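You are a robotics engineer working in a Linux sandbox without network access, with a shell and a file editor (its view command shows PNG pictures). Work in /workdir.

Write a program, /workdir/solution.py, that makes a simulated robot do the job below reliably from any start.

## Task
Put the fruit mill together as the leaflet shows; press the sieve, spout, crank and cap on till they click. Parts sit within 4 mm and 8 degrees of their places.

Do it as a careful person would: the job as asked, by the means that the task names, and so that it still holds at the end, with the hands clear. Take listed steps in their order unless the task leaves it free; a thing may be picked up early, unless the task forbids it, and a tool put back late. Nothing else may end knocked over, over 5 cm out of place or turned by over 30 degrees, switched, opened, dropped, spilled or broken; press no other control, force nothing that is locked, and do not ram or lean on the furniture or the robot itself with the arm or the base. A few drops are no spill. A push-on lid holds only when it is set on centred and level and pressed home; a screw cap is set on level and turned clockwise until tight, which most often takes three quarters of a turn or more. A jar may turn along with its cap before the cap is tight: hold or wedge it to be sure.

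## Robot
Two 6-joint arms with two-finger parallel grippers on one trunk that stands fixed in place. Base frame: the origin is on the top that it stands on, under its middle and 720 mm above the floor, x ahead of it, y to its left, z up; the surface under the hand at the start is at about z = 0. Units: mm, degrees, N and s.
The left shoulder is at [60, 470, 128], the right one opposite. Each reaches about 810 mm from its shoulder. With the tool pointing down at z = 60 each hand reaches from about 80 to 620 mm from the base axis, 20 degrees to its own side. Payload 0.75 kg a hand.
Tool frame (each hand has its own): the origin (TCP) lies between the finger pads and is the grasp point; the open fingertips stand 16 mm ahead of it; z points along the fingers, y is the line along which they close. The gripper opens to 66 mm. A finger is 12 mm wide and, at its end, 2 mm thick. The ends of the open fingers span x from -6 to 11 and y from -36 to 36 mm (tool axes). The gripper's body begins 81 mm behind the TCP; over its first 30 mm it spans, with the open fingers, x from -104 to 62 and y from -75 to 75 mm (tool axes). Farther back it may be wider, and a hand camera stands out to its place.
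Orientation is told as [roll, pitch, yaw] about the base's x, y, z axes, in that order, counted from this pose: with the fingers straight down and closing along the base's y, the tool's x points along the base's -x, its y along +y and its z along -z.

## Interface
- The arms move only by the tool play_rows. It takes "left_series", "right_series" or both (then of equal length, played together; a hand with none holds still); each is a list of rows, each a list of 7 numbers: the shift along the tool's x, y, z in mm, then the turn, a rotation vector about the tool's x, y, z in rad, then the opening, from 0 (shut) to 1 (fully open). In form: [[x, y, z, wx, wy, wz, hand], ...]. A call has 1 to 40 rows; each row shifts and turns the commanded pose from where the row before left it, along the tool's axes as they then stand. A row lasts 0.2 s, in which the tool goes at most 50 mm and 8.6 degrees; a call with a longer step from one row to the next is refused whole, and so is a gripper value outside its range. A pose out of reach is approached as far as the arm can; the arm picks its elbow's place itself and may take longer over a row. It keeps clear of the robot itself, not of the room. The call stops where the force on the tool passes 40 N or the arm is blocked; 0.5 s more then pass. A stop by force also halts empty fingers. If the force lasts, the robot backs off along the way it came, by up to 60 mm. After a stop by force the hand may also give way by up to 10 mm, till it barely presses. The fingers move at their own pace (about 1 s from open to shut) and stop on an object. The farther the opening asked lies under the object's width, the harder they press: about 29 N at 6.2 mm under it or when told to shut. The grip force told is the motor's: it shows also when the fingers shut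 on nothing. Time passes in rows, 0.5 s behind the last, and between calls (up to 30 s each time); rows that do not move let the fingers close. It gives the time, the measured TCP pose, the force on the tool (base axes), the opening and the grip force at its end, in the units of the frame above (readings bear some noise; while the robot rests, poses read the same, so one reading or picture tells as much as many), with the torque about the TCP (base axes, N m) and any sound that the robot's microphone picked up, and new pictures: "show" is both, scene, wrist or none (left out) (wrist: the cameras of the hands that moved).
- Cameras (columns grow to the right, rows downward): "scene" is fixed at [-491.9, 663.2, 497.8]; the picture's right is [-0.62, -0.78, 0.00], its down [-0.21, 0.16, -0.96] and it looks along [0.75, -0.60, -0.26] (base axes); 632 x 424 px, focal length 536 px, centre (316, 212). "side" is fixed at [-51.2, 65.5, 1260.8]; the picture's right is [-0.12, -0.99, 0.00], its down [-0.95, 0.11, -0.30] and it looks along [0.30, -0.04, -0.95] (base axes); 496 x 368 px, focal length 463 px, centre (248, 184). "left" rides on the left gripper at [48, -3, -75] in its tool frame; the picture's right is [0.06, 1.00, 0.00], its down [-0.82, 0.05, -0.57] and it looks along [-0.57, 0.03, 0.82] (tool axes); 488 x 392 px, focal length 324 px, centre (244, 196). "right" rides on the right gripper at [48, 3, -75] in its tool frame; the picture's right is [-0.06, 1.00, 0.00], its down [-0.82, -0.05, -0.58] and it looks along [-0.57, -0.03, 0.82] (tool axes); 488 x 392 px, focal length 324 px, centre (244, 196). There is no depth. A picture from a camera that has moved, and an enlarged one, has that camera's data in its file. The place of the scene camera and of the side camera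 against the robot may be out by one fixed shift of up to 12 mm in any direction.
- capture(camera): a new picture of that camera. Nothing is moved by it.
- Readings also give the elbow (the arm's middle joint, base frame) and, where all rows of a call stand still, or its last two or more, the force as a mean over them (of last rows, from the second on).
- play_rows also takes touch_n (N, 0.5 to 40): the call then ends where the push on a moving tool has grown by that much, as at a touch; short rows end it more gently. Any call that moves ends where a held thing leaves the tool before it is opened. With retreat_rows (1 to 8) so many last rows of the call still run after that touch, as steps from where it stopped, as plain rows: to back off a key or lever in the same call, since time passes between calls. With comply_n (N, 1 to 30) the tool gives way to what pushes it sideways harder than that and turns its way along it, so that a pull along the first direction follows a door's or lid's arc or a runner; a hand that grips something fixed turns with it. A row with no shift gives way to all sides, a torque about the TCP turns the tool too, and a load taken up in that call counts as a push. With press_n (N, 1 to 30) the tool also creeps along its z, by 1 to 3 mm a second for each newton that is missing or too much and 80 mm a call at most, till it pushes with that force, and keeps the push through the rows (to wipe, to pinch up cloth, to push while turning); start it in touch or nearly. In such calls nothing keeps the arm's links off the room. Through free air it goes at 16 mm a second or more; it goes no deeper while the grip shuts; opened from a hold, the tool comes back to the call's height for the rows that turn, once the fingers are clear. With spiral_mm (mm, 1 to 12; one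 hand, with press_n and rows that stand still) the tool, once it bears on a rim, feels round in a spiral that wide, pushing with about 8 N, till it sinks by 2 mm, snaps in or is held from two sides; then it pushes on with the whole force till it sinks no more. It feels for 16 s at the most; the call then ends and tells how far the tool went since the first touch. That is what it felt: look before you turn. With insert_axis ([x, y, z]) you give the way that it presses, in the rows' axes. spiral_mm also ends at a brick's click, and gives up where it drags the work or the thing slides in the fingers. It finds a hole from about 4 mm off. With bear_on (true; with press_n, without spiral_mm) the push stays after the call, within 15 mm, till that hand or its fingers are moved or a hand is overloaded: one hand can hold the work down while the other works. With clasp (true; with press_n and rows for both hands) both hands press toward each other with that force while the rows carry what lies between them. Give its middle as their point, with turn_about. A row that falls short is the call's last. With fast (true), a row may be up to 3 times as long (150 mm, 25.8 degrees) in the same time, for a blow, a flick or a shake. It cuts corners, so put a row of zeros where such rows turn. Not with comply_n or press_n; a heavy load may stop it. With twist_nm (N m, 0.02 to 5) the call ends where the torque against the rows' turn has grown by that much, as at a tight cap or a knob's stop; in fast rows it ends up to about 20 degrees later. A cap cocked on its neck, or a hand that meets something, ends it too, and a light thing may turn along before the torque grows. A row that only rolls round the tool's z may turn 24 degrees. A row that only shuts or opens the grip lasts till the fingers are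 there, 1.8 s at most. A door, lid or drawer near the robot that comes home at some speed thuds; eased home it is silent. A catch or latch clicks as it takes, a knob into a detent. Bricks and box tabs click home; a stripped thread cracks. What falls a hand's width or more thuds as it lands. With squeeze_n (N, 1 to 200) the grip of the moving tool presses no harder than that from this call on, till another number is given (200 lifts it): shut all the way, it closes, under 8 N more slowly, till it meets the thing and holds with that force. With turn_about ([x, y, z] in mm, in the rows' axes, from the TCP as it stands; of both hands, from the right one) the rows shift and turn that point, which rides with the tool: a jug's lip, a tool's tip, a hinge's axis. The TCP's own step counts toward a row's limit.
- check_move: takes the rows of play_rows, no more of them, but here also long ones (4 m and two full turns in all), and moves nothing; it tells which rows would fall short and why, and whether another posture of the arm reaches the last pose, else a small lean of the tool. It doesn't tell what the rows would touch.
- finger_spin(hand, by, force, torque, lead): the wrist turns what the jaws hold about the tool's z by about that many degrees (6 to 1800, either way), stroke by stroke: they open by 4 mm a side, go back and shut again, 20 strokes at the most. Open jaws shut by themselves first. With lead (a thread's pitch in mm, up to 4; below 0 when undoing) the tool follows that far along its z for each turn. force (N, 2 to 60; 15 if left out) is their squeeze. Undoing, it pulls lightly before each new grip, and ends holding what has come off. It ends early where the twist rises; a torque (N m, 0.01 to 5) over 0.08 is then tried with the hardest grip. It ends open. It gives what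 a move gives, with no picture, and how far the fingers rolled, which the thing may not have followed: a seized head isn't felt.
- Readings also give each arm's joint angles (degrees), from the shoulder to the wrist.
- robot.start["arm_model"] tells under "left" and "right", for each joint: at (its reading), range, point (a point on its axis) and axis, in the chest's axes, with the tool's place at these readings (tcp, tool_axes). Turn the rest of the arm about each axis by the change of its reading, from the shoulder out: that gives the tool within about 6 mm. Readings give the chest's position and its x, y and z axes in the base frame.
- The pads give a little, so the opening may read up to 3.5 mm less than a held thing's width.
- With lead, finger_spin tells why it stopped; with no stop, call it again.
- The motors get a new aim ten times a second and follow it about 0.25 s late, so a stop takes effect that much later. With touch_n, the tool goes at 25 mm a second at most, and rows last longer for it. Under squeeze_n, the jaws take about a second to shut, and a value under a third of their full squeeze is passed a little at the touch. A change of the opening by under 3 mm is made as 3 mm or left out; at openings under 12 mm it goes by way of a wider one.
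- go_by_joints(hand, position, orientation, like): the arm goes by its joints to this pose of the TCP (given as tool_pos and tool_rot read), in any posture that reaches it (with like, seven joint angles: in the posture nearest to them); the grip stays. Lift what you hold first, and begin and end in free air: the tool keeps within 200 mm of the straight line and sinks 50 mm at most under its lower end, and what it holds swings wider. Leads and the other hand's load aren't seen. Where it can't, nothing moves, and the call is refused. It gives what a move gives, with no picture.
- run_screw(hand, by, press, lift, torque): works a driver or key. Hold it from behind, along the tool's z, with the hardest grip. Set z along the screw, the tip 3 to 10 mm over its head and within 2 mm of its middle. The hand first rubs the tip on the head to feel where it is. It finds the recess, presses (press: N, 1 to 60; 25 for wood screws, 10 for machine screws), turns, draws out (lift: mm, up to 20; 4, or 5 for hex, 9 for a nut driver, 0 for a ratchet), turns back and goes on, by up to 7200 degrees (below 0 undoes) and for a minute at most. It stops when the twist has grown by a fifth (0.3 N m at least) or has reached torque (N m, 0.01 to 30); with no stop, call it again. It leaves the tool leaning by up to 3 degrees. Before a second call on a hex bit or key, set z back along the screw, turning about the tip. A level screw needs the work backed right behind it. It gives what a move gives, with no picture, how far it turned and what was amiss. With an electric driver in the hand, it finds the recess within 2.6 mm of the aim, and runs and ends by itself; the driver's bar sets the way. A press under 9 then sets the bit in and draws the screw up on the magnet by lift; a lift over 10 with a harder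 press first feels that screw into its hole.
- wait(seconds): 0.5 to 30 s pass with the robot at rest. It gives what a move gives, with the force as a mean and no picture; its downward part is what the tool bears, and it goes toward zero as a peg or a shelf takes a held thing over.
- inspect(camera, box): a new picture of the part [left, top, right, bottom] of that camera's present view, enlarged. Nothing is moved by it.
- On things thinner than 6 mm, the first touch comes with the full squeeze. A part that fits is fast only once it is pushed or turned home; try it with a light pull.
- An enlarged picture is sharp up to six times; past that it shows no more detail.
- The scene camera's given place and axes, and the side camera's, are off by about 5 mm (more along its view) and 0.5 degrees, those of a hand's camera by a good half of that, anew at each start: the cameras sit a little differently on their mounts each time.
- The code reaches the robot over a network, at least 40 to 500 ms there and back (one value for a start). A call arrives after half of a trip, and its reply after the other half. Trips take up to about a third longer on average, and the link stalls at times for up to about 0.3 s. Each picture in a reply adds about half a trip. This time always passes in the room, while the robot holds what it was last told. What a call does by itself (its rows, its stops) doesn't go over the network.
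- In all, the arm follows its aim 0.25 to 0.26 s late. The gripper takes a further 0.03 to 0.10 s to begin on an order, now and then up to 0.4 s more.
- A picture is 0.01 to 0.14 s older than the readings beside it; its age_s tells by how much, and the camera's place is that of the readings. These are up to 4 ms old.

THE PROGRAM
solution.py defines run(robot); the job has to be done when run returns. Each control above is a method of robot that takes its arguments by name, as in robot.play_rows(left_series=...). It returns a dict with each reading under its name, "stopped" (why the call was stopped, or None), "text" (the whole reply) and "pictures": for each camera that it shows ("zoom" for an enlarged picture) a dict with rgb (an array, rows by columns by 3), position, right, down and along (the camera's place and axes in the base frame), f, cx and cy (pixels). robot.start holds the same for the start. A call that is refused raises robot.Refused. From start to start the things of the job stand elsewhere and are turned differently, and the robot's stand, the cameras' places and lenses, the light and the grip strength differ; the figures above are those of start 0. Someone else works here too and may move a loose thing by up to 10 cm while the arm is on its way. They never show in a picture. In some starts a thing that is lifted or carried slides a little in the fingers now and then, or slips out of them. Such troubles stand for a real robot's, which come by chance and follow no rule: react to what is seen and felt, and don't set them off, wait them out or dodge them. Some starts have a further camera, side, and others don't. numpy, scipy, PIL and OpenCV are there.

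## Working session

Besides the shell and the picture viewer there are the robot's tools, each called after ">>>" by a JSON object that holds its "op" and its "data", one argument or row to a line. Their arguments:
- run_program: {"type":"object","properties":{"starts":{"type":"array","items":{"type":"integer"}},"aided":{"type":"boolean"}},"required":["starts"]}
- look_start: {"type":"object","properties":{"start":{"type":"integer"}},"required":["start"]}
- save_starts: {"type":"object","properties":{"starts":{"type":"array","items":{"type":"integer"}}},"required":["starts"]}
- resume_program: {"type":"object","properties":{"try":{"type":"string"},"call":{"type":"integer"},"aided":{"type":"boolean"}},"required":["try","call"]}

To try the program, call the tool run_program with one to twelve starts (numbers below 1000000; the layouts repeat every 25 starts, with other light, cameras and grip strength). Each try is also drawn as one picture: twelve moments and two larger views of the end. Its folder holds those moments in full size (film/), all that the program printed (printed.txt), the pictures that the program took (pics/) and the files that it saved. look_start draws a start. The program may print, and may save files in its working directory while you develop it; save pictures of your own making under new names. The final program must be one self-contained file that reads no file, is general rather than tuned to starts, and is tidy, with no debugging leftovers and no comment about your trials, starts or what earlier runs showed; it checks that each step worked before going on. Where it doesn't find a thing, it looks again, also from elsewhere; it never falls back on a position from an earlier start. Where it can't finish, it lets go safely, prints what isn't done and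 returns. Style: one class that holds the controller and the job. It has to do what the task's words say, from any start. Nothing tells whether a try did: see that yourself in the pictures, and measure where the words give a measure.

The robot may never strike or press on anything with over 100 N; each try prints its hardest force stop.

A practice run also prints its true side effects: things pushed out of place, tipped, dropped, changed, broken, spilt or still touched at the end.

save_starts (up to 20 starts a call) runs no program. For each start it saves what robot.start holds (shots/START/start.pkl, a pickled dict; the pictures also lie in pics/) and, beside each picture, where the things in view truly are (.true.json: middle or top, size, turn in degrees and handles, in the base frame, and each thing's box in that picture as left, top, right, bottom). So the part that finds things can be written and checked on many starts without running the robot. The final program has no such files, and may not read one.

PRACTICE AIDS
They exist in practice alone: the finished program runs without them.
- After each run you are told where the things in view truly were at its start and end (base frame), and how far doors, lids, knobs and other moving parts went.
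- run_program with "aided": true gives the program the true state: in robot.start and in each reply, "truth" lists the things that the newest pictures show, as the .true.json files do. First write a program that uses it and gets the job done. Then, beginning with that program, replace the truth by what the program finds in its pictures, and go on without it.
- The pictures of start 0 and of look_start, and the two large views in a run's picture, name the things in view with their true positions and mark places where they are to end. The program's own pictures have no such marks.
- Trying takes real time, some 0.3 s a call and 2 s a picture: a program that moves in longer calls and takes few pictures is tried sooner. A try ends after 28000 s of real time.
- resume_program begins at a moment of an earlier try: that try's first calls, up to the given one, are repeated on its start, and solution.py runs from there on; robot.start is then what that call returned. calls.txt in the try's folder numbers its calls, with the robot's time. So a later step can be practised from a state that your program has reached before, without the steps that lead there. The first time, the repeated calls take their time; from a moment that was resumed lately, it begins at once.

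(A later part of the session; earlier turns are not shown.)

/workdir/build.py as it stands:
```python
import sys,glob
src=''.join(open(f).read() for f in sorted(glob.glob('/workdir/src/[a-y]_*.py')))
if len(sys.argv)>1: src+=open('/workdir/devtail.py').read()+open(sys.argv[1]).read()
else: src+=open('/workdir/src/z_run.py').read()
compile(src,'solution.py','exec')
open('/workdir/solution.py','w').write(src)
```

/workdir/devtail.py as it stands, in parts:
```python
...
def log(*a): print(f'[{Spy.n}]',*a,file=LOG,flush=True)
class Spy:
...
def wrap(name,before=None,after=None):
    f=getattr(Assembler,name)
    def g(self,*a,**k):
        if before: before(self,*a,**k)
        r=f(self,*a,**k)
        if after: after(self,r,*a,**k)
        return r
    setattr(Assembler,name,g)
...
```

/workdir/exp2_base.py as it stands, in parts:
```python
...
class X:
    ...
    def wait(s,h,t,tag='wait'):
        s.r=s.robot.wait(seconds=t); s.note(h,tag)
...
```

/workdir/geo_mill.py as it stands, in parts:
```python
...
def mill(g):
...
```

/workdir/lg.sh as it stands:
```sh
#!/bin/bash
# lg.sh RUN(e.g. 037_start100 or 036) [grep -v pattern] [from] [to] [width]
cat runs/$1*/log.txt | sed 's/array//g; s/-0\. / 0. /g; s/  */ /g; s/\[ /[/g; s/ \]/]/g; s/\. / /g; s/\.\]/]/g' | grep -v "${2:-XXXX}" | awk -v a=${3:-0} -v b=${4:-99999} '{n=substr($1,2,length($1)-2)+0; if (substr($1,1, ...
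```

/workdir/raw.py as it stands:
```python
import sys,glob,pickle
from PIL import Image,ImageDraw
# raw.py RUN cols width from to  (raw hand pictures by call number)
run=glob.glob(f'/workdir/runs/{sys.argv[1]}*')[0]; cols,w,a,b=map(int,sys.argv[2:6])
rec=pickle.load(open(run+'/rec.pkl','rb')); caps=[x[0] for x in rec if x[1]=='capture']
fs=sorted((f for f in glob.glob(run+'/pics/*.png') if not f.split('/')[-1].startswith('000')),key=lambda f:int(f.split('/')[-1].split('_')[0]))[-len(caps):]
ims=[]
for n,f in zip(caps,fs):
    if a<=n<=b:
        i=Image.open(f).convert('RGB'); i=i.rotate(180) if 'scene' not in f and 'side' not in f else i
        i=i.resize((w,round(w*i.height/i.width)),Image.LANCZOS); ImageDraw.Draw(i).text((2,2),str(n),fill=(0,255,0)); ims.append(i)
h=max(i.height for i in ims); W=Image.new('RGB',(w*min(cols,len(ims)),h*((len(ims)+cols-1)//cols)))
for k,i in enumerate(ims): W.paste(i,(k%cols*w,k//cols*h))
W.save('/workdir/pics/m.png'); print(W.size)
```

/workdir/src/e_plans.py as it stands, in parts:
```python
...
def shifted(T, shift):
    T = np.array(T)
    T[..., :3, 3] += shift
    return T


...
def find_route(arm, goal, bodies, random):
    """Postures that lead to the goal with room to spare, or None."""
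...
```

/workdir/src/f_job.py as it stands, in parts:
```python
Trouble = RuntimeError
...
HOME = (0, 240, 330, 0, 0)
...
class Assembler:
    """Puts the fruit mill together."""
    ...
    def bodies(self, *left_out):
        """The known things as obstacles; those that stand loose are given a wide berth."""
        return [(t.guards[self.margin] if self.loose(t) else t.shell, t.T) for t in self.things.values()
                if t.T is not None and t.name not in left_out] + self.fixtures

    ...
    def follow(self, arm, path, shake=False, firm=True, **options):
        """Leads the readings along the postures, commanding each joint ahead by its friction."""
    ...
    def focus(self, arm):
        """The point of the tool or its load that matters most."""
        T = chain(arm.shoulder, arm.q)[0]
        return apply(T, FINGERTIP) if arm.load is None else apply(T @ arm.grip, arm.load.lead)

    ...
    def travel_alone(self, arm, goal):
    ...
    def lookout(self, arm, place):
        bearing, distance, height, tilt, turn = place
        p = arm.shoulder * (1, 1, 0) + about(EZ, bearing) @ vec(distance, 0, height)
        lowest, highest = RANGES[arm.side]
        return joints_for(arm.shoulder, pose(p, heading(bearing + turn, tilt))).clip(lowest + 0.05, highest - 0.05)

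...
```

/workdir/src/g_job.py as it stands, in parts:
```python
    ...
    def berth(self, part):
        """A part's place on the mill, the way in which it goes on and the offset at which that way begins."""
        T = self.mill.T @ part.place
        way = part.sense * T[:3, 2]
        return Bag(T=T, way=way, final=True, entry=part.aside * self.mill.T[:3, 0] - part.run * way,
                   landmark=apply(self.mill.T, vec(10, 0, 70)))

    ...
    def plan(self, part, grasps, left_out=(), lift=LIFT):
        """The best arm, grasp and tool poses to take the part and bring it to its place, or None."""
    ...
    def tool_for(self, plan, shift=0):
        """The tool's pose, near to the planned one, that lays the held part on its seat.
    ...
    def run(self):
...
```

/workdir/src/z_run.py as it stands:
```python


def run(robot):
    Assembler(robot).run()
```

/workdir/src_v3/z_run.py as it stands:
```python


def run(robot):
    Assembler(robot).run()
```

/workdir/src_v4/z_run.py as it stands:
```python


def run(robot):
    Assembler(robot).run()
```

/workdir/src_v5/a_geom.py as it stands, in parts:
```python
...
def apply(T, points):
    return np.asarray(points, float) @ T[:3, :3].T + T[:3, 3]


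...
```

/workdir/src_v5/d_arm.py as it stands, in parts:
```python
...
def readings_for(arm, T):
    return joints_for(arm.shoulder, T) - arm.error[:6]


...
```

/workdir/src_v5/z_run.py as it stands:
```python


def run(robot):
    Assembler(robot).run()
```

>>> {"op": "run_program", "data": {
  "starts": [210,211,213,214,215,216]
}}

```text
start 210: the program ran to its end; ended at 1116 s after 458 calls; force stops 0; side effects: none; picture: runs/057_start210/film.png
truly, at the start (base frame, mm): pulp bowl middle [206.0, -398.0, 24.0], turned 50.0 degrees; peel cup middle [196.0, -149.0, 26.0], turned 138.0 degrees; auger middle [226.0, 42.0, 40.0], turned -94.0 degrees; mill seal middle [393.0, 122.0, 40.0], turned -11.0 degrees; brass collar middle [380.0, 67.0, 40.0], turned -122.0 degrees; hopper middle [395.0, -381.0, 34.0], turned -55.0 degrees; pusher middle [430.0, -236.0, 49.0], turned -6.0 degrees; cone sieve middle [304.0, 95.0, 40.0], turned 91.0 degrees; peel spout middle [308.0, -6.0, 40.0], turned 90.0 degrees; crank middle [435.0, -5.0, 41.0], turned 2.0 degrees; crank cap middle [460.0, 80.0, 40.0], turned 96.0 degrees; press handle middle [415.0, 362.0, 17.0], turned -90.0 degrees; drain disc middle [330.0, 372.0, 13.0], turned -90.0 degrees; spindle middle [335.0, 257.0, 65.0], turned -90.0 degrees; cross beam middle [490.0, 322.0, 31.0], turned -90.0 degrees; leaflet middle [633.0, 552.0, 133.0], turned -90.0 degrees
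truly, at the end (base frame, mm): pulp bowl middle [356.0, -216.0, 32.0], turned -119.0 degrees; peel cup middle [356.0, -293.0, 34.0], turned 77.0 degrees; auger middle [355.0, -156.0, 104.0], turned -180.0 degrees; mill seal middle [355.0, -166.0, 104.0], turned -179.0 degrees; brass collar middle [355.0, -94.0, 104.0], turned 180.0 degrees; hopper middle [355.0, -135.0, 168.0], turned 92.0 degrees; pusher middle [356.0, -134.0, 186.0], turned 44.0 degrees; cone sieve middle [355.0, -214.0, 105.0], turned 18.0 degrees; peel spout middle [355.0, -264.0, 105.0], turned 178.0 degrees; crank middle [354.0, -56.0, 72.0], turned -5.0 degrees; crank cap middle [355.0, -63.0, 104.0], turned -178.0 degrees; washer middle [245.0, 382.0, 19.0], turned -90.0 degrees; spindle middle [335.0, 257.0, 65.0], turned -90.0 degrees; drain disc middle [330.0, 372.0, 13.0], turned -90.0 degrees; press handle middle [415.0, 362.0, 17.0], turned -90.0 degrees; washer middle [245.0, 317.0, 19.0], turned -90.0 degrees
The mill is put together.
calls 458 real 686

start 211: the program ran to its end; ended at 973 s after 421 calls; force stops 0; side effects: none; picture: runs/057_start211/film.png
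truly, at the start (base frame, mm): pulp bowl middle [404.0, -349.0, 24.0], turned -93.0 degrees; peel cup middle [404.0, -210.0, 26.0], turned 50.0 degrees; auger middle [167.0, 87.0, 40.0], turned -97.0 degrees; mill seal middle [339.0, 157.0, 40.0], turned -14.0 degrees; brass collar middle [322.0, 102.0, 40.0], turned -126.0 degrees; hopper middle [211.0, -405.0, 37.0], turned -123.0 degrees; pusher middle [169.0, -240.0, 49.0], turned 148.0 degrees; cone sieve middle [248.0, 135.0, 40.0], turned 87.0 degrees; peel spout middle [245.0, 34.0, 40.0], turned 87.0 degrees; crank middle [373.0, 27.0, 41.0], turned -1.0 degrees; crank cap middle [402.0, 110.0, 40.0], turned 92.0 degrees; spindle middle [285.0, 257.0, 65.0], turned -90.0 degrees; hopper holder middle [375.0, -455.0, 11.0], turned -90.0 degrees; drain disc middle [280.0, 372.0, 13.0], turned -90.0 degrees; press handle middle [365.0, 362.0, 17.0], turned -90.0 degrees; washer middle [195.0, 382.0, 19.0], turned -90.0 degrees
truly, at the end (base frame, mm): pulp bowl middle [305.0, -218.0, 32.0], turned -13.0 degrees; peel cup middle [307.0, -293.0, 34.0], turned 61.0 degrees; auger middle [305.0, -156.0, 104.0], turned 180.0 degrees; mill seal middle [305.0, -167.0, 104.0], turned 13.0 degrees; brass collar middle [305.0, -94.0, 104.0], turned 180.0 degrees; hopper middle [306.0, -136.0, 168.0], turned -145.0 degrees; pusher middle [307.0, -135.0, 186.0], turned 98.0 degrees; cone sieve middle [305.0, -214.0, 105.0], turned 0.0 degrees; peel spout middle [305.0, -264.0, 105.0], turned 1.0 degrees; crank middle [304.0, -56.0, 72.0], turned -4.0 degrees; crank cap middle [305.0, -63.0, 104.0], turned -179.0 degrees; spindle middle [285.0, 257.0, 65.0], turned -90.0 degrees; drain disc middle [280.0, 372.0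, 13.0], turned -90.0 degrees; hopper holder middle [375.0, -455.0, 11.0], turned -90.0 degrees; press handle middle [365.0, 362.0, 17.0], turned -90.0 degrees; washer middle [195.0, 382.0, 19.0], turned -90.0 degrees
The mill is put together.
calls 421 real 616

start 213: the program ran to its end; ended at 1019 s after 471 calls; force stops 0; side effects: none; picture: runs/057_start213/film.png
truly, at the start (base frame, mm): pulp bowl middle [127.0, -192.0, 24.0], turned -80.0 degrees; peel cup middle [210.0, -341.0, 26.0], turned -30.0 degrees; auger middle [177.0, 84.0, 40.0], turned -100.0 degrees; mill seal middle [352.0, 147.0, 40.0], turned -17.0 degrees; brass collar middle [333.0, 93.0, 40.0], turned -128.0 degrees; hopper middle [396.0, -346.0, 37.0], turned 89.0 degrees; pusher middle [438.0, -116.0, 49.0], turned -65.0 degrees; cone sieve middle [260.0, 129.0, 40.0], turned 85.0 degrees; peel spout middle [254.0, 28.0, 40.0], turned 84.0 degrees; crank middle [381.0, 15.0, 41.0], turned -4.0 degrees; crank cap middle [414.0, 97.0, 40.0], turned 90.0 degrees; spindle middle [285.0, 257.0, 65.0], turned -90.0 degrees; drying rack middle [305.0, 75.0, 17.0], turned -94.0 degrees; wing nut middle [200.0, 254.0, 19.0], turned -90.0 degrees; leaflet middle [584.0, -160.0, 133.0], turned -90.0 degrees; wing nut middle [365.0, 254.0, 19.0], turned -90.0 degrees
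truly, at the end (base frame, mm): pulp bowl middle [305.0, -215.0, 32.0], turned -39.0 degrees; peel cup middle [304.0, -293.0, 34.0], turned 42.0 degrees; auger middle [305.0, -156.0, 104.0], turned 180.0 degrees; mill seal middle [305.0, -167.0, 104.0], turned 1.0 degrees; brass collar middle [305.0, -94.0, 104.0], turned -180.0 degrees; hopper middle [306.0, -136.0, 168.0], turned 114.0 degrees; pusher middle [306.0, -137.0, 186.0], turned -175.0 degrees; cone sieve middle [305.0, -214.0, 105.0], turned 3.0 degrees; peel spout middle [305.0, -264.0, 105.0], turned 1.0 degrees; crank middle [304.0, -56.0, 72.0], turned -4.0 degrees; crank cap middle [305.0, -63.0, 104.0], turned -179.0 degrees; spindle middle [285.0, 257.0, 65.0], turned -90.0 degrees; drain disc middle [280.0, 372.0, 13.0], turned -90.0 degrees; hopper holder middle [375.0, -455.0, 11.0], turned -90.0 degrees; press handle middle [365.0, 362.0, 17.0], turned -90.0 degrees; washer middle [195.0, 382.0, 19.0], turned -90.0 degrees
The mill is put together.
calls 471 real 610

start 214: the program ran to its end; ended at 1172 s after 528 calls; force stops 0; side effects: none; picture: runs/057_start214/film.png
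truly, at the start (base frame, mm): pulp bowl middle [414.0, -315.0, 24.0], turned 94.0 degrees; peel cup middle [213.0, -438.0, 26.0], turned 21.0 degrees; auger middle [136.0, -5.0, 40.0], turned -72.0 degrees; mill seal middle [261.0, 131.0, 40.0], turned 11.0 degrees; brass collar middle [270.0, 75.0, 40.0], turned -100.0 degrees; hopper middle [219.0, -347.0, 31.0], turned -62.0 degrees; pusher middle [543.0, -403.0, 49.0], turned 23.0 degrees; cone sieve middle [189.0, 73.0, 40.0], turned 113.0 degrees; peel spout middle [230.0, -19.0, 40.0], turned 112.0 degrees; crank middle [348.0, 29.0, 41.0], turned 24.0 degrees; crank cap middle [339.0, 117.0, 40.0], turned 118.0 degrees; leaflet middle [583.0, 552.0, 133.0], turned -90.0 degrees; press handle middle [365.0, 362.0, 17.0], turned -90.0 degrees; cross beam middle [440.0, 322.0, 31.0], turned -90.0 degrees; drain disc middle [280.0, 372.0, 13.0], turned -90.0 degrees; spindle middle [285.0, 257.0, 65.0], turned -90.0 degrees
truly, at the end (base frame, mm): pulp bowl middle [305.0, -215.0, 32.0], turned 2.0 degrees; peel cup middle [306.0, -291.0, 34.0], turned 92.0 degrees; auger middle [305.0, -156.0, 104.0], turned 0.0 degrees; mill seal middle [305.0, -167.0, 104.0], turned -180.0 degrees; brass collar middle [305.0, -94.0, 104.0], turned 0.0 degrees; hopper middle [305.0, -136.0, 168.0], turned -172.0 degrees; pusher middle [305.0, -136.0, 186.0], turned -1.0 degrees; cone sieve middle [305.0, -214.0, 105.0], turned 0.0 degrees; peel spout middle [305.0, -264.0, 105.0], turned 175.0 degrees; crank middle [305.0, -56.0, 72.0], turned -176.0 degrees; crank cap middle [305.0, -63.0, 104.0], turned -172.0 degrees; spindle middle [285.0, 257.0, 65.0], turned -90.0 degrees; drain disc middle [280.0, 372.0, 13.0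], turned -90.0 degrees; press handle middle [365.0, 362.0, 17.0], turned -90.0 degrees; hopper holder middle [375.0, -455.0, 11.0], turned -90.0 degrees; washer middle [195.0, 382.0, 19.0], turned -90.0 degrees
[310] the right arm was stopped: stopped in row 8 (right hand): the held thi
[312] the crank is not in the fingers
The mill is put together.
calls 528 real 721

start 215: the program ran to its end; ended at 1411 s after 539 calls; force stops 0; side effects: none; picture: runs/057_start215/film.png
truly, at the start (base frame, mm): pulp bowl middle [113.0, -228.0, 24.0], turned -69.0 degrees; peel cup middle [168.0, -103.0, 26.0], turned -48.0 degrees; auger middle [236.0, 101.0, 40.0], turned -96.0 degrees; mill seal middle [406.0, 176.0, 40.0], turned -13.0 degrees; brass collar middle [391.0, 121.0, 40.0], turned -124.0 degrees; hopper middle [305.0, -310.0, 45.0], turned 135.0 degrees; pusher middle [487.0, -203.0, 16.0], turned 100.0 degrees; cone sieve middle [316.0, 151.0, 40.0], turned 89.0 degrees; peel spout middle [317.0, 50.0, 40.0], turned 88.0 degrees; crank middle [444.0, 47.0, 41.0], turned 0.0 degrees; crank cap middle [471.0, 131.0, 40.0], turned 94.0 degrees; spindle middle [335.0, 257.0, 65.0], turned -90.0 degrees; drying rack middle [364.0, 100.0, 17.0], turned -90.0 degrees; wing nut middle [250.0, 254.0, 19.0], turned -90.0 degrees; wing nut middle [415.0, 254.0, 19.0], turned -90.0 degrees; washer middle [245.0, 317.0, 19.0], turned -90.0 degrees
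truly, at the end (base frame, mm): pulp bowl middle [353.0, -216.0, 32.0], turned -37.0 degrees; peel cup middle [355.0, -293.0, 34.0], turned 102.0 degrees; auger middle [355.0, -156.0, 104.0], turned -180.0 degrees; mill seal middle [355.0, -166.0, 104.0], turned -180.0 degrees; brass collar middle [355.0, -94.0, 103.0], turned -180.0 degrees; hopper middle [354.0, -135.0, 168.0], turned 89.0 degrees; pusher middle [355.0, -135.0, 186.0], turned -170.0 degrees; cone sieve middle [355.0, -214.0, 105.0], turned 180.0 degrees; peel spout middle [355.0, -264.0, 105.0], turned 178.0 degrees; crank middle [355.0, -56.0, 72.0], turned -176.0 degrees; crank cap middle [355.0, -63.0, 104.0], turned -4.0 degrees; washer middle [245.0, 382.0, 19.0], turned -90.0 degrees; spindle middle [335.0, 257.0, 65.0], turned -90.0 degrees; drain disc middle [330.0, 372.0, 13.0], turned -90.0 degrees; press handle middle [415.0, 362.0, 17.0], turned -90.0 degrees; hopper holder middle [425.0, -455.0, 11.0], turned -90.0 degrees
[118] the cup is not where it was seen
[444] the right arm was stopped: out of reach
The mill is put together.
calls 539 real 855

start 216: the program ran to its end; ended at 1239 s after 492 calls; force stops 0; side effects: none; picture: runs/057_start216/film.png
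truly, at the start (base frame, mm): pulp bowl middle [226.0, -429.0, 24.0], turned -86.0 degrees; peel cup middle [201.0, -155.0, 26.0], turned 80.0 degrees; auger middle [143.0, 42.0, 40.0], turned -96.0 degrees; mill seal middle [313.0, 115.0, 40.0], turned -13.0 degrees; brass collar middle [298.0, 60.0, 40.0], turned -125.0 degrees; hopper middle [404.0, -344.0, 45.0], turned 170.0 degrees; pusher middle [124.0, -306.0, 49.0], turned -179.0 degrees; cone sieve middle [223.0, 91.0, 40.0], turned 88.0 degrees; peel spout middle [222.0, -10.0, 40.0], turned 88.0 degrees; crank middle [350.0, -15.0, 41.0], turned -1.0 degrees; crank cap middle [378.0, 69.0, 40.0], turned 93.0 degrees; washer middle [245.0, 332.0, 19.0], turned -90.0 degrees; drain disc middle [330.0, 322.0, 13.0], turned -90.0 degrees; hopper holder middle [425.0, -505.0, 11.0], turned -90.0 degrees; spindle middle [335.0, 207.0, 65.0], turned -90.0 degrees; press handle middle [415.0, 312.0, 17.0], turned -90.0 degrees
truly, at the end (base frame, mm): pulp bowl middle [355.0, -265.0, 32.0], turned -123.0 degrees; peel cup middle [356.0, -342.0, 34.0], turned -101.0 degrees; auger middle [355.0, -205.0, 104.0], turned -180.0 degrees; mill seal middle [355.0, -217.0, 104.0], turned -180.0 degrees; brass collar middle [355.0, -144.0, 104.0], turned 180.0 degrees; hopper middle [356.0, -186.0, 168.0], turned 138.0 degrees; pusher middle [356.0, -187.0, 186.0], turned 81.0 degrees; cone sieve middle [355.0, -264.0, 105.0], turned 0.0 degrees; peel spout middle [355.0, -314.0, 105.0], turned 5.0 degrees; crank middle [355.0, -106.0, 72.0], turned -14.0 degrees; crank cap middle [355.0, -113.0, 104.0], turned -1.0 degrees; washer middle [245.0, 332.0, 19.0], turned -90.0 degrees; hopper holder middle [425.0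, -505.0, 11.0], turned -90.0 degrees; drain disc middle [330.0, 322.0, 13.0], turned -90.0 degrees; spindle middle [335.0, 207.0, 65.0], turned -90.0 degrees; press handle middle [415.0, 312.0, 17.0], turned -90.0 degrees
[384] the hopper is not where it was seen
The mill is put together.
calls 492 real 749
```

```bash
cd /workdir; ./lg.sh 057_start214 "tint\|match\|approach\|grip" 296 400 190 | head -40; echo; ./lg.sh 057_start215 "tint\|match" 425 462 250 | head -40; echo;  ./lg.sh 057_start216 "tint" 378 395 170 | head -30
```

```text
[309] PUT crank final
[310] REPLY stopped in row 8 (right hand): the held thing left the tool; the commanded pose is now the measured one stopped in row 8 (right hand): the held thing left the tool; the commanded
[310] TROUBLE the right arm was stopped: stopped in row 8 (right hand): the held thing left the tool; the commanded pose is now the measured one 
[310] checkpoint trouble310
[312] TROUBLE the crank is not in the fingers 
[313] FIND AGAIN crank [271.03 -6.79 99.78]
[314] RESTATE [0 -1.3 -0.1 0 0 -0.4] True
[315] restated [0 -0.7 -0.1 0 0 0]
[322] FOUND crank [265 -68 19] [0.87 -0.5 0.01]
[322] crank: right cost 13.7 g5.6 w21.6 d7.0 pick z[0 0 -1] x[-0.9 0.5 0] put z[0 0 -1] x[-0.9 0.5 0] STATION [149 -257 11] z[0.9 -0.5 0]
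[341] PUT crank [149 -257 11]
[350] crank: right cost 7.2 g0.0 w6 d5.0 pick z[0 0 -1] x[-0.5 -0.9 0] put z[-0.3 0 -1] x[-1 0 0.3]
[360] PUT crank final
[362] to go 52.1
[364] to go 35.7
[370] to go 20.9
[370] engaged 26.3 at [-20.9 0 0] rot [-0.1 0 0.1] aim [-1.7 -0.3 23.3] F [-13 9 0] gap 4.9
[386] REPLY None heard: snap
[387] press 12 9 -2 2 4 3 7 10 20 21 12 13 4 17 19 26! 3 side [9.2 -1.1] drag 16
[387] after at [-0.4 0.7 2.9] rot [0.2 0.5 0.6] aim [-3.2 0.1 16.6] F [-3 1 -4] gap 4.9
[387] seated at [-0.3 0.7 2.8] rot [0.2 0.4 0.6] aim [-3.2 0.1 16.6] F [-3 1 -4] gap 4.9
[391] SITS crank True [1 0.9 2.2] True
[391] checkpoint crank
[391] cap: left cost 10.3 g2.5 w21.2 d2.5 pick z[0.2 -0.4 -0.9] x[-0.4 0.8 -0.4] put z[0 -0.4 -0.9] x[0 0.9 -0.4]

[425] seated at [-0.2 0.1 -0.6] rot [-0.1 0.5 0.1] aim [1.9 -2.5 15.3] F [-10 10 4] gap 1.0
[426] grip 10.6 -> 11.0 0.1
[428] grip 66.0 -> 66.0 0.1
[429] SITS hopper True [-0.5 1.1 0.5] False
[429] checkpoint hopper
[429] pusher: right cost 12.9 g0.0 w14.4 d6.0 pick z[-0.1 0 -1] x[1 0.2 -0.1] put z[0 0.1 -1] x[0.5 -0.9 -0.1] STATION [186 -238 19] z[0.5 -0.9 -0.1]
[430] grip 32.4 -> 32.0 0.1
[434] approach 0.9/-0.8
[439] approach 0.5/0.6 0.9/2.2 0.5/0.8 0.4/-0.0
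[440] grip 0 -> 14.4 32.9
[443] PUT pusher [186 -238 19]
[444] REPLY None right hand out of reach, approached as far as the arm can: row 7 (row 7: joint 5 at its end (1 is at the shoulder); short by 8.0 mm and 0.0 degrees)
[444] TROUBLE the right arm was stopped: out of reach 
[444] checkpoint trouble444
[445] grip 0 -> 14.4 33.3
[446] PUT pusher [186 -238 19]
[446] RESTATE [0.1 -1.1 0.3 0.1 -0.9 0] True
[447] restated [-0.1 0.5 -2.8 0 1.4 -0.1]
[450] approach 0.4/-0.0
[452] grip 21.4 -> 21.2 0.2
[454] grip 66.0 -> 65.6 0.1
[455] pusher: right cost 9.7 g5.0 w24.6 d6.0 pick z[-0.4 0.7 -0.6] x[0.3 -0.5 -0.8] put z[-0.4 0.5 -0.8] x[-0.5 0.6 0.6]
[456] grip 42.6 -> 42.6 0.0
[459] approach 0.8/-0.3
[461] approach 0.4/0.0
[462] grip 0 -> 23.8 33.4

[379] grip 66.0 -> 65.9 0.1
[380] match mill 0.46 597 [1 -0.2 -0.1] [-0.1 0.1 -0.2]
[380] match cap 0.41 64 [0.7 0.7 0.5] [-0.2 0.8 -0.7]
[380] SITS cap True [1.2 1.8 0.1] True
[380] checkpoint cap
[380] hopper: right cost 0.8 g0.0 w3.6 d7.5 pick z[0 0 -1] x[0.9 -0.5 0] put z[0 0 -1] x[0.3 0.9 0]
[381] grip 21.6 -> 21.4 0.1
[384] match hopper 0.02 306 [9.2 -13.4 -0.1] [-0.1 0 0]
[384] TROUBLE the hopper is not where it was seen 
[384] checkpoint trouble384
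[385] FIND AGAIN hopper [532.55 -379.82 37.14]
[386] grip 66.0 -> 65.9 0.0
[388] match mill 0.0 0 [0 0 -0] [0 0 0]
[388] match rack 0.0 0 [0 0 0] [0 0 0]
[390] match mill 0.47 230 [0.4 -1.2 2] [-0.3 -0.3 -0.1]
[392] match mill 0.41 139 [0.4 -1.1 0.5] [0.1 -0.1 0.1]
[392] match hopper 0.5 1330 [2.2 -2.5 -0.3] [-0.3 -0.2 2.9]
[392] FOUND hopper [574 -453 37] [0 0.01 1]
[392] hopper: right cost 0.8 g0.0 w3.6 d7.5 pick z[0 0 -1] x[0.5 -0.9 0] put z[0 0 -1] x[0.3 0.9 0]
[393] grip 21.6 -> 21.8 0.1
```

```bash
cd /workdir; python3 raw.py 057_start214 5 270 300 360
```

```text
(1350, 868)
```

View /workdir/pics/m.png

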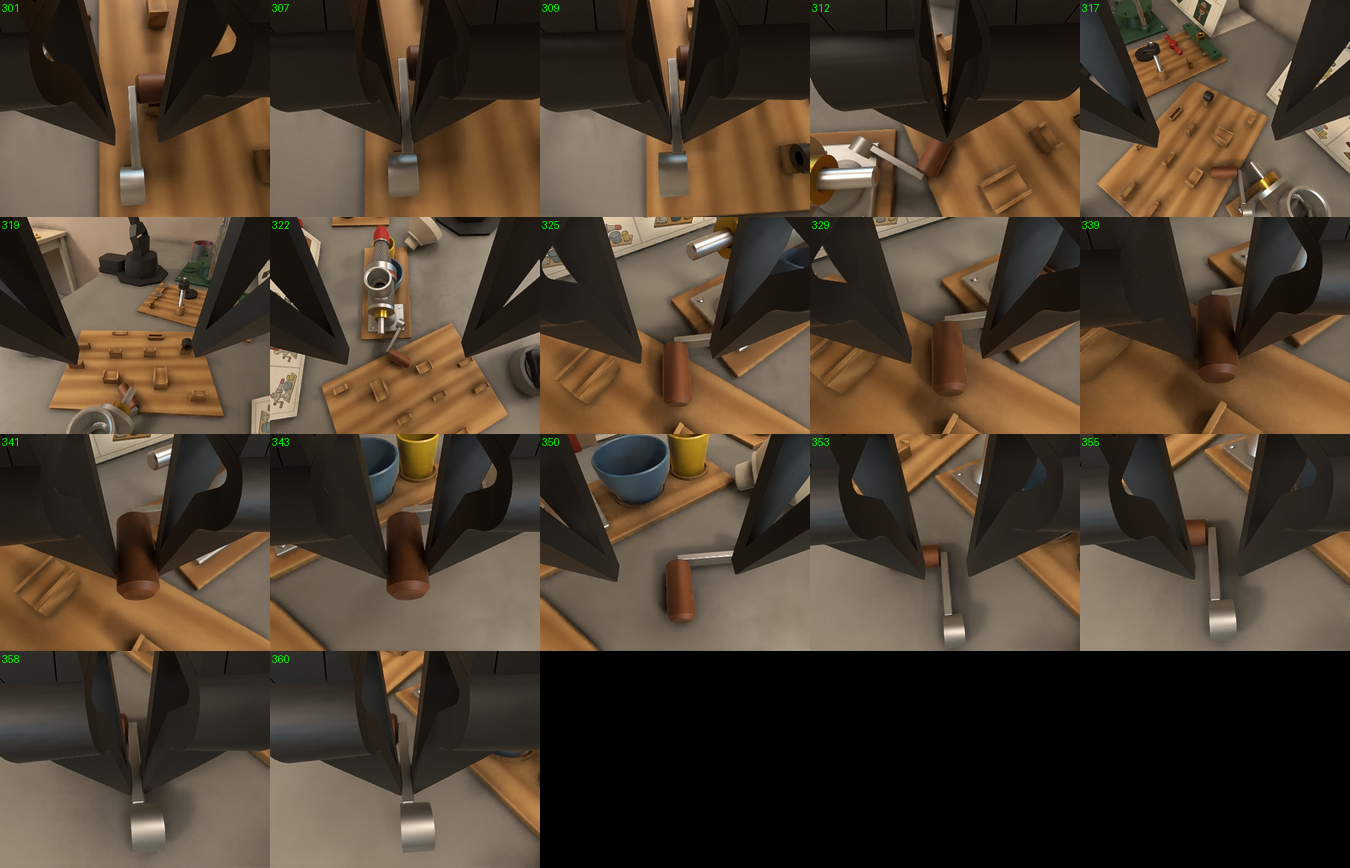

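```bash
cd /workdir; for f in x12.py x13.py x15.py x18.py p2.py; do echo "== $f"; head -c 1500 $f; done; grep -l "DROP" runs/*/log.txt | tr '\n' ' '
```

```text
== x12.py
def tr(job,tag):
    job.robot.capture(camera='scene'); t=Spy.truth
    log(tag,' '.join(f"{n[-5:]} {t[n]['centre'][0]:.0f}/{t[n]['centre'][1]:.0f}/{t[n]['centre'][2]:.0f}" for n in ('auger','cone sieve','crank','crank cap') if n in t))
def main(job):
    global DRAW
    restore(job,'/workdir/runs/030_start4/ck_collar.pkl'); DRAW=True
    for p in job.parts[:7]: p.T=job.berth(p).T; p.clicked=p.clicks
    crank=job.parts[7]; job.fetch(crank); job.put(job.arms['right'].plan); tr(job,'put'); job.fit(crank); tr(job,'crank')
    job.fit(job.parts[8]); tr(job,'cap')
== x13.py
def tr(job,tag):
    job.robot.capture(camera='scene'); t=Spy.truth
    log(tag,' '.join(f"{n[-5:]} {t[n]['centre'][0]:.0f}/{t[n]['centre'][1]:.0f}/{t[n]['centre'][2]:.0f}" for n in ('auger','cone sieve','crank','crank cap') if n in t))
def main(job):
    global DRAW
    restore(job,'/workdir/runs/035_start4/ck_crank.pkl'); DRAW=True
    for p in job.parts[:8]: p.T=job.berth(p).T; p.clicked=p.clicks; p.done=True
    job.run()
== x15.py
def main(job):
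    global DRAW
    restore(job,'/workdir/runs/039_start106/ck_auger.pkl'); DRAW=True
    part=job.things['seal']; plan=job.next_move(part); job.take(plan); arm=plan.arm
    for f in (6,8,12,20,200):
        job.set_grip(arm,0,squeeze_n=f); snap(job,arm,f'f{f}')
    job.set_grip(arm,0,squeeze_n=12)
    low=tool_pose(arm); arm.refuge=None
    job.line(arm,shifted(low,LIFT*EZ)); snap(job,arm,'lifted')
    job.put(plan); job.sits(part)
== x18.py
def main(job):
    global DRAW
    restore(job,'/workdir/runs/049_start151/ck_crank.pkl'); DRAW=False
    c=job.things['crank']; c.done=False; c.T=job.berth(c).T@pose(R=about(EZ,0))
    job.measure([c],apply(c.T,c.middle),230,3); log('start',np.round(job.misfit(c),1),apply(c.T,KNOB))
    plan=job.plan(c,c.nudges,lift=0); arm=plan.arm
    shift=(plan.berth.T[:3,:3]-c.T[:3,:3])@KNOB*(1,0,0)
    job.reach_for(plan,shift); G=shifted(c.T@plan.pick,shift)
    def see(tag):
        v=snap(job,arm,tag); f=match([v],c,c.T,stiffness((0.5,0.5,0.5),(0.5,0.5,20),c.T[:3,:3]),job.screens('crank'),30,pivot=c.T[:3,3])
        log('SEE',tag,'knob-hand',(apply(f.T,KNOB)-G[:3,3])[0].round(1),'hand',(tool_pose(arm)[:3,3]-G[:3,3]).round(1),round(f.score,2),'truth',Spy.truth['crank']['centre'],Spy.truth['crank']['yaw'],'auger',Spy.truth.get('auger',{}).get('centre'),'gap',arm.gap)
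    see('first')
    for s in (0,6,12,20,0,-6,-12,-20,0):
        job.set_grip(arm,60)
        job.approach(arm,shifted(G,s*EX),G[:3,2],1.0)
        job.set_grip(arm,22.2); see(f'shut{s}')
        job.set_grip(arm,66); job.robot.wait(seconds=2); see(f'open{s}')
== p2.py
exec(open('/workdir/p1.py').read().split("if __name__")[0])
j=truejob(4); rng=np.random.default_rng(1)
for name in sys.argv[1].split(','):
    part=j.things[name]; idx=[p.name for p in j.parts].index(name); keep=[(p.T,p.done) for p in j.parts]
    for w,turns in enumerate(resting_turns(part)):
        res=[]
        for trial in range(int(sys.argv[2])):
            for p,(T,d) in zip(j.parts,keep): p.T,p.done,p.relaid=T,d,False
            for p in j.parts[:idx]: p.T,p.done=j.berth(p).T,True
            while True:
                spot=vec(rng.uniform(150,500),rng.uniform(-450,-20),0); R=turns[rng.integers(len(turns))]
                T=pose(spot-EZ*(part.corners@R[2]).min()-vec(1,1,0)*(R@part.middle),R); j.margin=1
                if gaps(moved(T,part.balls),j.bodies(name),table=False).min()>8: break
            part.T=T; s=''; t=time.time()
            for n in range(4):
                try: p=j.next_move(part)
                except Trouble: s+='NONE'; break
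                s+=(p.part.name[:3] if p.part is not part else '')+f'{p.cost:.0f}'+('' if p.berth.final else '>'); p.part.T=p.berth.T
                if p.berth.final: break
            res.append(s+(f'({time.time()-t:.0f}s)' if time.time()-t>15 else ''))
        _print(name,w,'z',turns[0][:,2].round(2),' '.join(res),flush=True)
    for p,(T,d) in zip(j.parts,keep): p.T,p.done=T,d
```

```bash
cd /workdir; cat > x19.py <<'E'
exec_x14=None
def _draw_on(j,r,a):
    global DRAW
    DRAW=True
    log('SURVEY mill',j.mill.T[:3,3].round(),j.mill.T[:3,0].round(2),' '.join(f'{t.name} {None if t.T is None else apply(t.T,t.middle).round().astype(int)}' for t in j.things.values() if t.cradle is None))
wrap('survey',None,_draw_on)
NM=dict(bowl='pulp bowl',cup='peel cup',auger='auger',seal='mill seal',collar='brass collar',hopper='hopper',pusher='pusher',sieve='cone sieve',spout='peel spout',crank='crank',cap='crank cap')
RNG=np.random.default_rng(); DROPS=[]
_put=Assembler.put
def put(self,plan):
    arm,part=plan.arm,plan.part
    if part.name in DROPS:
        DROPS.remove(part.name)
        goal=readings_for(arm,shifted(self.tool_for(plan),plan.berth.entry))
        for o in self.arms.values():
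            if o is not arm and abs(o.q-self.lookout(o,HOME)).max()>0.2: self.travel_alone(o,self.lookout(o,HOME))
        path=find_route(arm,goal,self.bodies(),self.random)
        k=int(len(path)*RNG.uniform(0.05,0.8)); self.follow(arm,path[:k+1])
        arm.opening=min(1,(plan.grasp.width+14)/66); self.follow(arm,path[k:k+5]); arm.opening=0
        self.robot.wait(seconds=3); self.robot.capture(camera='scene'); t=Spy.truth.get(NM[part.name],{})
        log('DROP',part.name,'from',self.focus(arm).round(),'truth',t.get('centre'),t.get('tilt'))
        raise Trouble('test drop '+part.name)
    return _put(self,plan)
Assembler.put=put
wrap('find_again',None,lambda j,r,p: log('  truth',Spy.truth.get(NM[p.name],{}).get('centre'),Spy.truth.get(NM[p.name],{}).get('tilt')))
def main(job):
    DROPS.extend(RNG.choice(POOL,COUNT,replace=False)); log('DROPS',DROPS)
    job.run()
SETBACKS=5
POOL=list(NM); COUNT=4
E
python3 build.py x19.py
```

```text
(no output)
```

>>> {"op": "run_program", "data": {
  "starts": [217,219,220,221,222,223],
  "aided": true
}}

```text
start 217: the program ran to its end; ended at 970 s after 311 calls; force stops 0; side effects: none; picture: runs/058_start217/film.png
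truly, at the start (base frame, mm): pulp bowl middle [130.0, -162.0, 24.0], turned -88.0 degrees; peel cup middle [429.0, -174.0, 26.0], turned -80.0 degrees; auger middle [131.0, 75.0, 40.0], turned -94.0 degrees; mill seal middle [299.0, 155.0, 40.0], turned -11.0 degrees; brass collar middle [286.0, 100.0, 40.0], turned -122.0 degrees; hopper middle [139.0, -325.0, 37.0], turned 135.0 degrees; pusher middle [430.0, -365.0, 49.0], turned -12.0 degrees; cone sieve middle [210.0, 128.0, 40.0], turned 90.0 degrees; peel spout middle [213.0, 27.0, 40.0], turned 90.0 degrees; crank middle [341.0, 27.0, 41.0], turned 2.0 degrees; crank cap middle [365.0, 112.0, 40.0], turned 96.0 degrees; spindle middle [285.0, 257.0, 65.0], turned -90.0 degrees; drain disc middle [280.0, 372.0, 13.0], turned -90.0 degrees; press handle middle [365.0, 362.0, 17.0], turned -90.0 degrees; parts board middle [317.0, 322.0, 20.0], turned -90.0 degrees; washer middle [195.0, 317.0, 19.0], turned -90.0 degrees
truly, at the end (base frame, mm): pulp bowl middle [305.0, -217.0, 32.0], turned 91.0 degrees; peel cup middle [306.0, -292.0, 34.0], turned -40.0 degrees; auger middle [200.0, -170.0, 17.0], turned -160.0 degrees; mill seal middle [299.0, 155.0, 41.0], turned -112.0 degrees; brass collar middle [286.0, 100.0, 40.0], turned 81.0 degrees; hopper middle [139.0, -325.0, 37.0], turned 135.0 degrees; pusher middle [430.0, -365.0, 49.0], turned -12.0 degrees; cone sieve middle [210.0, 128.0, 40.0], turned 92.0 degrees; peel spout middle [213.0, 27.0, 40.0], turned 92.0 degrees; crank middle [341.0, 27.0, 41.0], turned 2.0 degrees; crank cap middle [365.0, 112.0, 40.0], turned -88.0 degrees; spindle middle [285.0, 257.0, 65.0], turned -90.0 degrees; drain disc middle [280.0, 372.0, 13.0], turned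 -90.0 degrees; hopper holder middle [375.0, -455.0, 11.0], turned -90.0 degrees; press handle middle [365.0, 362.0, 17.0], turned -90.0 degrees; parts board middle [317.0, 322.0, 20.0], turned -90.0 degrees
[118] test drop auger
[120] the auger is not in the fingers
[173] the auger is nowhere to be seen
[220] the auger is nowhere to be seen
[262] the auger is nowhere to be seen
[308] the auger is nowhere to be seen
Not done: auger, seal, sieve, spout, collar, crank, cap, hopper, pusher
calls 311 real 778

start 219: the program ran to its end; ended at 806 s after 315 calls; force stops 0; side effects: none; picture: runs/058_start219/film.png
truly, at the start (base frame, mm): pulp bowl middle [228.0, -455.0, 24.0], turned 174.0 degrees; peel cup middle [212.0, -168.0, 26.0], turned 162.0 degrees; auger middle [202.0, 12.0, 40.0], turned -98.0 degrees; mill seal middle [375.0, 79.0, 40.0], turned -15.0 degrees; brass collar middle [358.0, 24.0, 40.0], turned -127.0 degrees; hopper middle [451.0, -407.0, 31.0], turned -131.0 degrees; pusher middle [341.0, -265.0, 57.0], turned -13.0 degrees; cone sieve middle [284.0, 59.0, 40.0], turned 86.0 degrees; peel spout middle [280.0, -42.0, 40.0], turned 86.0 degrees; crank middle [407.0, -52.0, 41.0], turned -3.0 degrees; crank cap middle [438.0, 31.0, 40.0], turned 91.0 degrees; drain disc middle [330.0, 322.0, 13.0], turned -90.0 degrees; spindle middle [335.0, 207.0, 65.0], turned -90.0 degrees; press basket middle [295.0, 687.0, 38.0], turned -90.0 degrees; press handle middle [415.0, 312.0, 17.0], turned -90.0 degrees; washer middle [245.0, 267.0, 19.0], turned -90.0 degrees
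truly, at the end (base frame, mm): pulp bowl middle [356.0, -264.0, 32.0], turned 23.0 degrees; peel cup middle [354.0, -344.0, 34.0], turned 112.0 degrees; auger middle [355.0, -205.0, 104.0], turned -105.0 degrees; mill seal middle [355.0, -217.0, 104.0], turned 85.0 degrees; brass collar middle [357.0, 22.0, 40.0], turned 82.0 degrees; hopper middle [451.0, -407.0, 31.0], turned -131.0 degrees; pusher middle [215.0, -296.0, 49.0], turned -123.0 degrees; cone sieve middle [355.0, -264.0, 105.0], turned 3.0 degrees; peel spout middle [540.0, 89.0, 16.0], turned -100.0 degrees; crank middle [406.0, -55.0, 41.0], turned -3.0 degrees; crank cap middle [437.0, 28.0, 40.0], turned -93.0 degrees; drain disc middle [330.0, 322.0, 13.0], turned -90.0 degrees; hopper holder middle [428.0, -514.0, 11.0], turned -87.0 degrees; spindle middle [335.0, 207.0, 65.0], turned -90.0 degrees; press handle middle [415.0, 312.0, 17.0], turned -90.0 degrees; washer middle [245.0, 267.0, 19.0], turned -90.0 degrees
[79] test drop bowl
[81] the bowl is not in the fingers
[253] test drop spout
[255] the spout is not in the fingers
[299] the spout cannot be taken where it lies
[304] the spout cannot be taken where it lies
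[308] the spout cannot be taken where it lies
[312] the spout cannot be taken where it lies
Not done: spout, collar, crank, cap, hopper, pusher
calls 315 real 551

start 220: the program ran to its end; ended at 830 s after 335 calls; force stops 0; side effects: mill collar on the floor; picture: runs/058_start220/film.png
truly, at the start (base frame, mm): pulp bowl middle [159.0, -222.0, 24.0], turned -130.0 degrees; peel cup middle [397.0, -213.0, 26.0], turned 11.0 degrees; auger middle [175.0, 96.0, 40.0], turned -105.0 degrees; mill seal middle [355.0, 141.0, 40.0], turned -22.0 degrees; brass collar middle [331.0, 89.0, 40.0], turned -134.0 degrees; hopper middle [493.0, -452.0, 37.0], turned 124.0 degrees; pusher middle [137.0, -322.0, 49.0], turned -18.0 degrees; cone sieve middle [262.0, 132.0, 40.0], turned 79.0 degrees; peel spout middle [245.0, 33.0, 40.0], turned 79.0 degrees; crank middle [370.0, 7.0, 41.0], turned -10.0 degrees; crank cap middle [411.0, 86.0, 40.0], turned 84.0 degrees; drying rack middle [300.0, 74.0, 17.0], turned -100.0 degrees; spindle middle [285.0, 257.0, 65.0], turned -90.0 degrees; hopper holder middle [375.0, -455.0, 11.0], turned -90.0 degrees; wing nut middle [365.0, 254.0, 19.0], turned -90.0 degrees; wing nut middle [200.0, 254.0, 19.0], turned -90.0 degrees
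truly, at the end (base frame, mm): pulp bowl middle [305.0, -216.0, 32.0], turned -63.0 degrees; peel cup middle [304.0, -291.0, 34.0], turned -132.0 degrees; auger middle [305.0, -155.0, 104.0], turned -180.0 degrees; mill seal middle [305.0, -167.0, 104.0], turned 0.0 degrees; brass collar middle [677.0, -1676.0, -708.0], turned -71.0 degrees; hopper middle [493.0, -452.0, 37.0], turned 124.0 degrees; pusher middle [137.0, -322.0, 49.0], turned -18.0 degrees; cone sieve middle [305.0, -214.0, 105.0], turned 2.0 degrees; peel spout middle [305.0, -264.0, 105.0], turned 2.0 degrees; crank middle [370.0, 7.0, 41.0], turned -10.0 degrees; crank cap middle [411.0, 84.0, 40.0], turned -100.0 degrees; spindle middle [285.0, 257.0, 65.0], turned -90.0 degrees; drain disc middle [280.0, 372.0, 13.0], turned -90.0 degrees; hopper holder middle [375.0, -455.0, 11.0], turned -90.0 degrees; press handle middle [365.0, 362.0, 17.0], turned -90.0 degrees; washer middle [195.0, 382.0, 19.0], turned -90.0 degrees
[75] the cup is not where it was seen
[96] test drop cup
[98] the cup is not in the fingers
[287] test drop collar
[289] the collar is not in the fingers
[302] the collar is not where it was seen
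[318] the collar cannot be taken where it lies
[325] the collar cannot be taken where it lies
[332] the collar cannot be taken where it lies
Not done: collar, crank, cap, hopper, pusher
calls 335 real 570

start 221: the program ran to its end; ended at 559 s after 222 calls; force stops 0; side effects: none; picture: runs/058_start221/film.png
truly, at the start (base frame, mm): pulp bowl middle [222.0, -405.0, 24.0], turned -24.0 degrees; peel cup middle [219.0, -216.0, 26.0], turned -94.0 degrees; auger middle [199.0, 31.0, 40.0], turned -92.0 degrees; mill seal middle [364.0, 116.0, 40.0], turned -9.0 degrees; brass collar middle [352.0, 60.0, 40.0], turned -120.0 degrees; hopper middle [576.0, -560.0, 31.0], turned 168.0 degrees; pusher middle [453.0, -381.0, 49.0], turned -145.0 degrees; cone sieve middle [275.0, 86.0, 40.0], turned 92.0 degrees; peel spout middle [282.0, -15.0, 40.0], turned 92.0 degrees; crank middle [409.0, -11.0, 41.0], turned 4.0 degrees; crank cap middle [431.0, 75.0, 40.0], turned 97.0 degrees; drain disc middle [330.0, 322.0, 13.0], turned -90.0 degrees; spindle middle [335.0, 207.0, 65.0], turned -90.0 degrees; press handle middle [415.0, 312.0, 17.0], turned -90.0 degrees; press basket middle [295.0, 687.0, 38.0], turned -90.0 degrees; washer middle [245.0, 267.0, 19.0], turned -90.0 degrees
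truly, at the end (base frame, mm): pulp bowl middle [355.0, -264.0, 32.0], turned 85.0 degrees; peel cup middle [355.0, -341.0, 34.0], turned -144.0 degrees; auger middle [355.0, -205.0, 104.0], turned -90.0 degrees; mill seal middle [491.0, -88.0, 3.0], turned -149.0 degrees; brass collar middle [352.0, 60.0, 40.0], turned 88.0 degrees; hopper middle [576.0, -560.0, 31.0], turned 168.0 degrees; pusher middle [453.0, -381.0, 49.0], turned -145.0 degrees; cone sieve middle [275.0, 86.0, 40.0], turned 94.0 degrees; peel spout middle [282.0, -15.0, 40.0], turned 94.0 degrees; crank middle [409.0, -10.0, 41.0], turned 4.0 degrees; crank cap middle [431.0, 75.0, 40.0], turned -86.0 degrees; drain disc middle [330.0, 322.0, 13.0], turned -90.0 degrees; spindle middle [335.0, 207.0, 65.0], turned -90.0 degrees; press handle middle [415.0, 312.0, 17.0], turned -90.0 degrees; hopper holder middle [465.0, -480.0, 11.0], turned -89.0 degrees; press basket middle [295.0, 687.0, 38.0], turned -90.0 degrees
[59] test drop bowl
[61] the bowl is not in the fingers
[164] the right arm was stopped: stopped in row 4 (right hand): the held thi
[200] test drop seal
[202] the seal is not in the fingers
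[207] the seal cannot be taken where it lies
[211] the seal cannot be taken where it lies
[215] the seal cannot be taken where it lies
[220] the seal cannot be taken where it lies
Not done: seal, sieve, spout, collar, crank, cap, hopper, pusher
calls 222 real 378

start 222: the program ran to its end; ended at 1363 s after 612 calls; force stops 0; side effects: none; picture: runs/058_start222/film.png
truly, at the start (base frame, mm): pulp bowl middle [222.0, -335.0, 24.0], turned 18.0 degrees; peel cup middle [218.0, -223.0, 26.0], turned 132.0 degrees; auger middle [199.0, -57.0, 40.0], turned -91.0 degrees; mill seal middle [362.0, 30.0, 40.0], turned -8.0 degrees; brass collar middle [352.0, -26.0, 40.0], turned -120.0 degrees; hopper middle [413.0, -517.0, 45.0], turned 48.0 degrees; pusher middle [470.0, -374.0, 49.0], turned 23.0 degrees; cone sieve middle [275.0, -1.0, 40.0], turned 93.0 degrees; peel spout middle [283.0, -101.0, 40.0], turned 93.0 degrees; crank middle [410.0, -95.0, 41.0], turned 5.0 degrees; crank cap middle [431.0, -9.0, 40.0], turned 98.0 degrees; hopper holder middle [337.0, -537.0, 11.0], turned -80.0 degrees; press basket middle [295.0, 637.0, 38.0], turned -90.0 degrees; washer middle [245.0, 282.0, 19.0], turned -90.0 degrees; drain disc middle [330.0, 272.0, 13.0], turned -90.0 degrees; press handle middle [415.0, 262.0, 17.0], turned -90.0 degrees
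truly, at the end (base frame, mm): pulp bowl middle [354.0, -318.0, 32.0], turned 64.0 degrees; peel cup middle [356.0, -393.0, 34.0], turned -22.0 degrees; auger middle [355.0, -255.0, 104.0], turned 180.0 degrees; mill seal middle [355.0, -267.0, 104.0], turned 0.0 degrees; brass collar middle [355.0, -194.0, 104.0], turned -180.0 degrees; hopper middle [356.0, -236.0, 168.0], turned -42.0 degrees; pusher middle [356.0, -236.0, 186.0], turned 61.0 degrees; cone sieve middle [355.0, -314.0, 105.0], turned 1.0 degrees; peel spout middle [355.0, -364.0, 105.0], turned 1.0 degrees; crank middle [354.0, -156.0, 72.0], turned -2.0 degrees; crank cap middle [355.0, -163.0, 104.0], turned -180.0 degrees; hopper holder middle [337.0, -537.0, 11.0], turned -80.0 degrees; press basket middle [295.0, 637.0, 38.0], turned -90.0 degrees; washer middle [245.0, 282.0, 19.0], turned -90.0 degrees; drain disc middle [330.0, 272.0, 13.0], turned -90.0 degrees; press handle middle [415.0, 262.0, 17.0], turned -90.0 degrees
[45] the bowl is not where it was seen
[98] test drop cup
[100] the cup is not in the fingers
[365] test drop crank
[367] the crank is not in the fingers
[437] test drop cap
[439] the cap is not in the fingers
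[541] test drop pusher
[543] the pusher is not in the fingers
The mill is put together.
calls 612 real 826

start 223: the program ran to its end; ended at 1416 s after 570 calls; force stops 0; side effects: none; picture: runs/058_start223/film.png
truly, at the start (base frame, mm): pulp bowl middle [394.0, -444.0, 24.0], turned -105.0 degrees; peel cup middle [157.0, -269.0, 26.0], turned 115.0 degrees; auger middle [136.0, -71.0, 40.0], turned -88.0 degrees; mill seal middle [295.0, 25.0, 40.0], turned -5.0 degrees; brass collar middle [287.0, -31.0, 40.0], turned -117.0 degrees; hopper middle [569.0, -552.0, 37.0], turned -71.0 degrees; pusher middle [231.0, -368.0, 49.0], turned 16.0 degrees; cone sieve middle [209.0, -10.0, 40.0], turned 96.0 degrees; peel spout middle [222.0, -111.0, 40.0], turned 96.0 degrees; crank middle [349.0, -98.0, 41.0], turned 7.0 degrees; crank cap middle [365.0, -11.0, 40.0], turned 101.0 degrees; press basket middle [245.0, 637.0, 38.0], turned -90.0 degrees; leaflet middle [584.0, 452.0, 133.0], turned -90.0 degrees; drain disc middle [280.0, 272.0, 13.0], turned -90.0 degrees; washer middle [195.0, 282.0, 19.0], turned -90.0 degrees; press handle middle [365.0, 262.0, 17.0], turned -90.0 degrees
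truly, at the end (base frame, mm): pulp bowl middle [305.0, -316.0, 32.0], turned -13.0 degrees; peel cup middle [306.0, -391.0, 34.0], turned -91.0 degrees; auger middle [305.0, -255.0, 104.0], turned -180.0 degrees; mill seal middle [305.0, -267.0, 104.0], turned 0.0 degrees; brass collar middle [305.0, -194.0, 104.0], turned 73.0 degrees; hopper middle [305.0, -237.0, 168.0], turned 78.0 degrees; pusher middle [304.0, -238.0, 186.0], turned -103.0 degrees; cone sieve middle [305.0, -314.0, 105.0], turned -180.0 degrees; peel spout middle [305.0, -364.0, 105.0], turned 174.0 degrees; crank middle [304.0, -156.0, 72.0], turned -6.0 degrees; crank cap middle [305.0, -163.0, 104.0], turned -174.0 degrees; press basket middle [245.0, 637.0, 38.0], turned -90.0 degrees; hopper holder middle [375.0, -555.0, 11.0], turned -90.0 degrees; leaflet middle [584.0, 452.0, 133.0], turned -90.0 degrees; drain disc middle [280.0, 272.0, 13.0], turned -90.0 degrees; washer middle [195.0, 282.0, 19.0], turned -90.0 degrees
[57] test drop bowl
[59] the bowl is not in the fingers
[203] test drop sieve
[205] the sieve is not in the fingers
[306] test drop collar
[308] the collar is not in the fingers
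[383] test drop crank
[385] the crank is not in the fingers
The mill is put together.
calls 570 real 869
```

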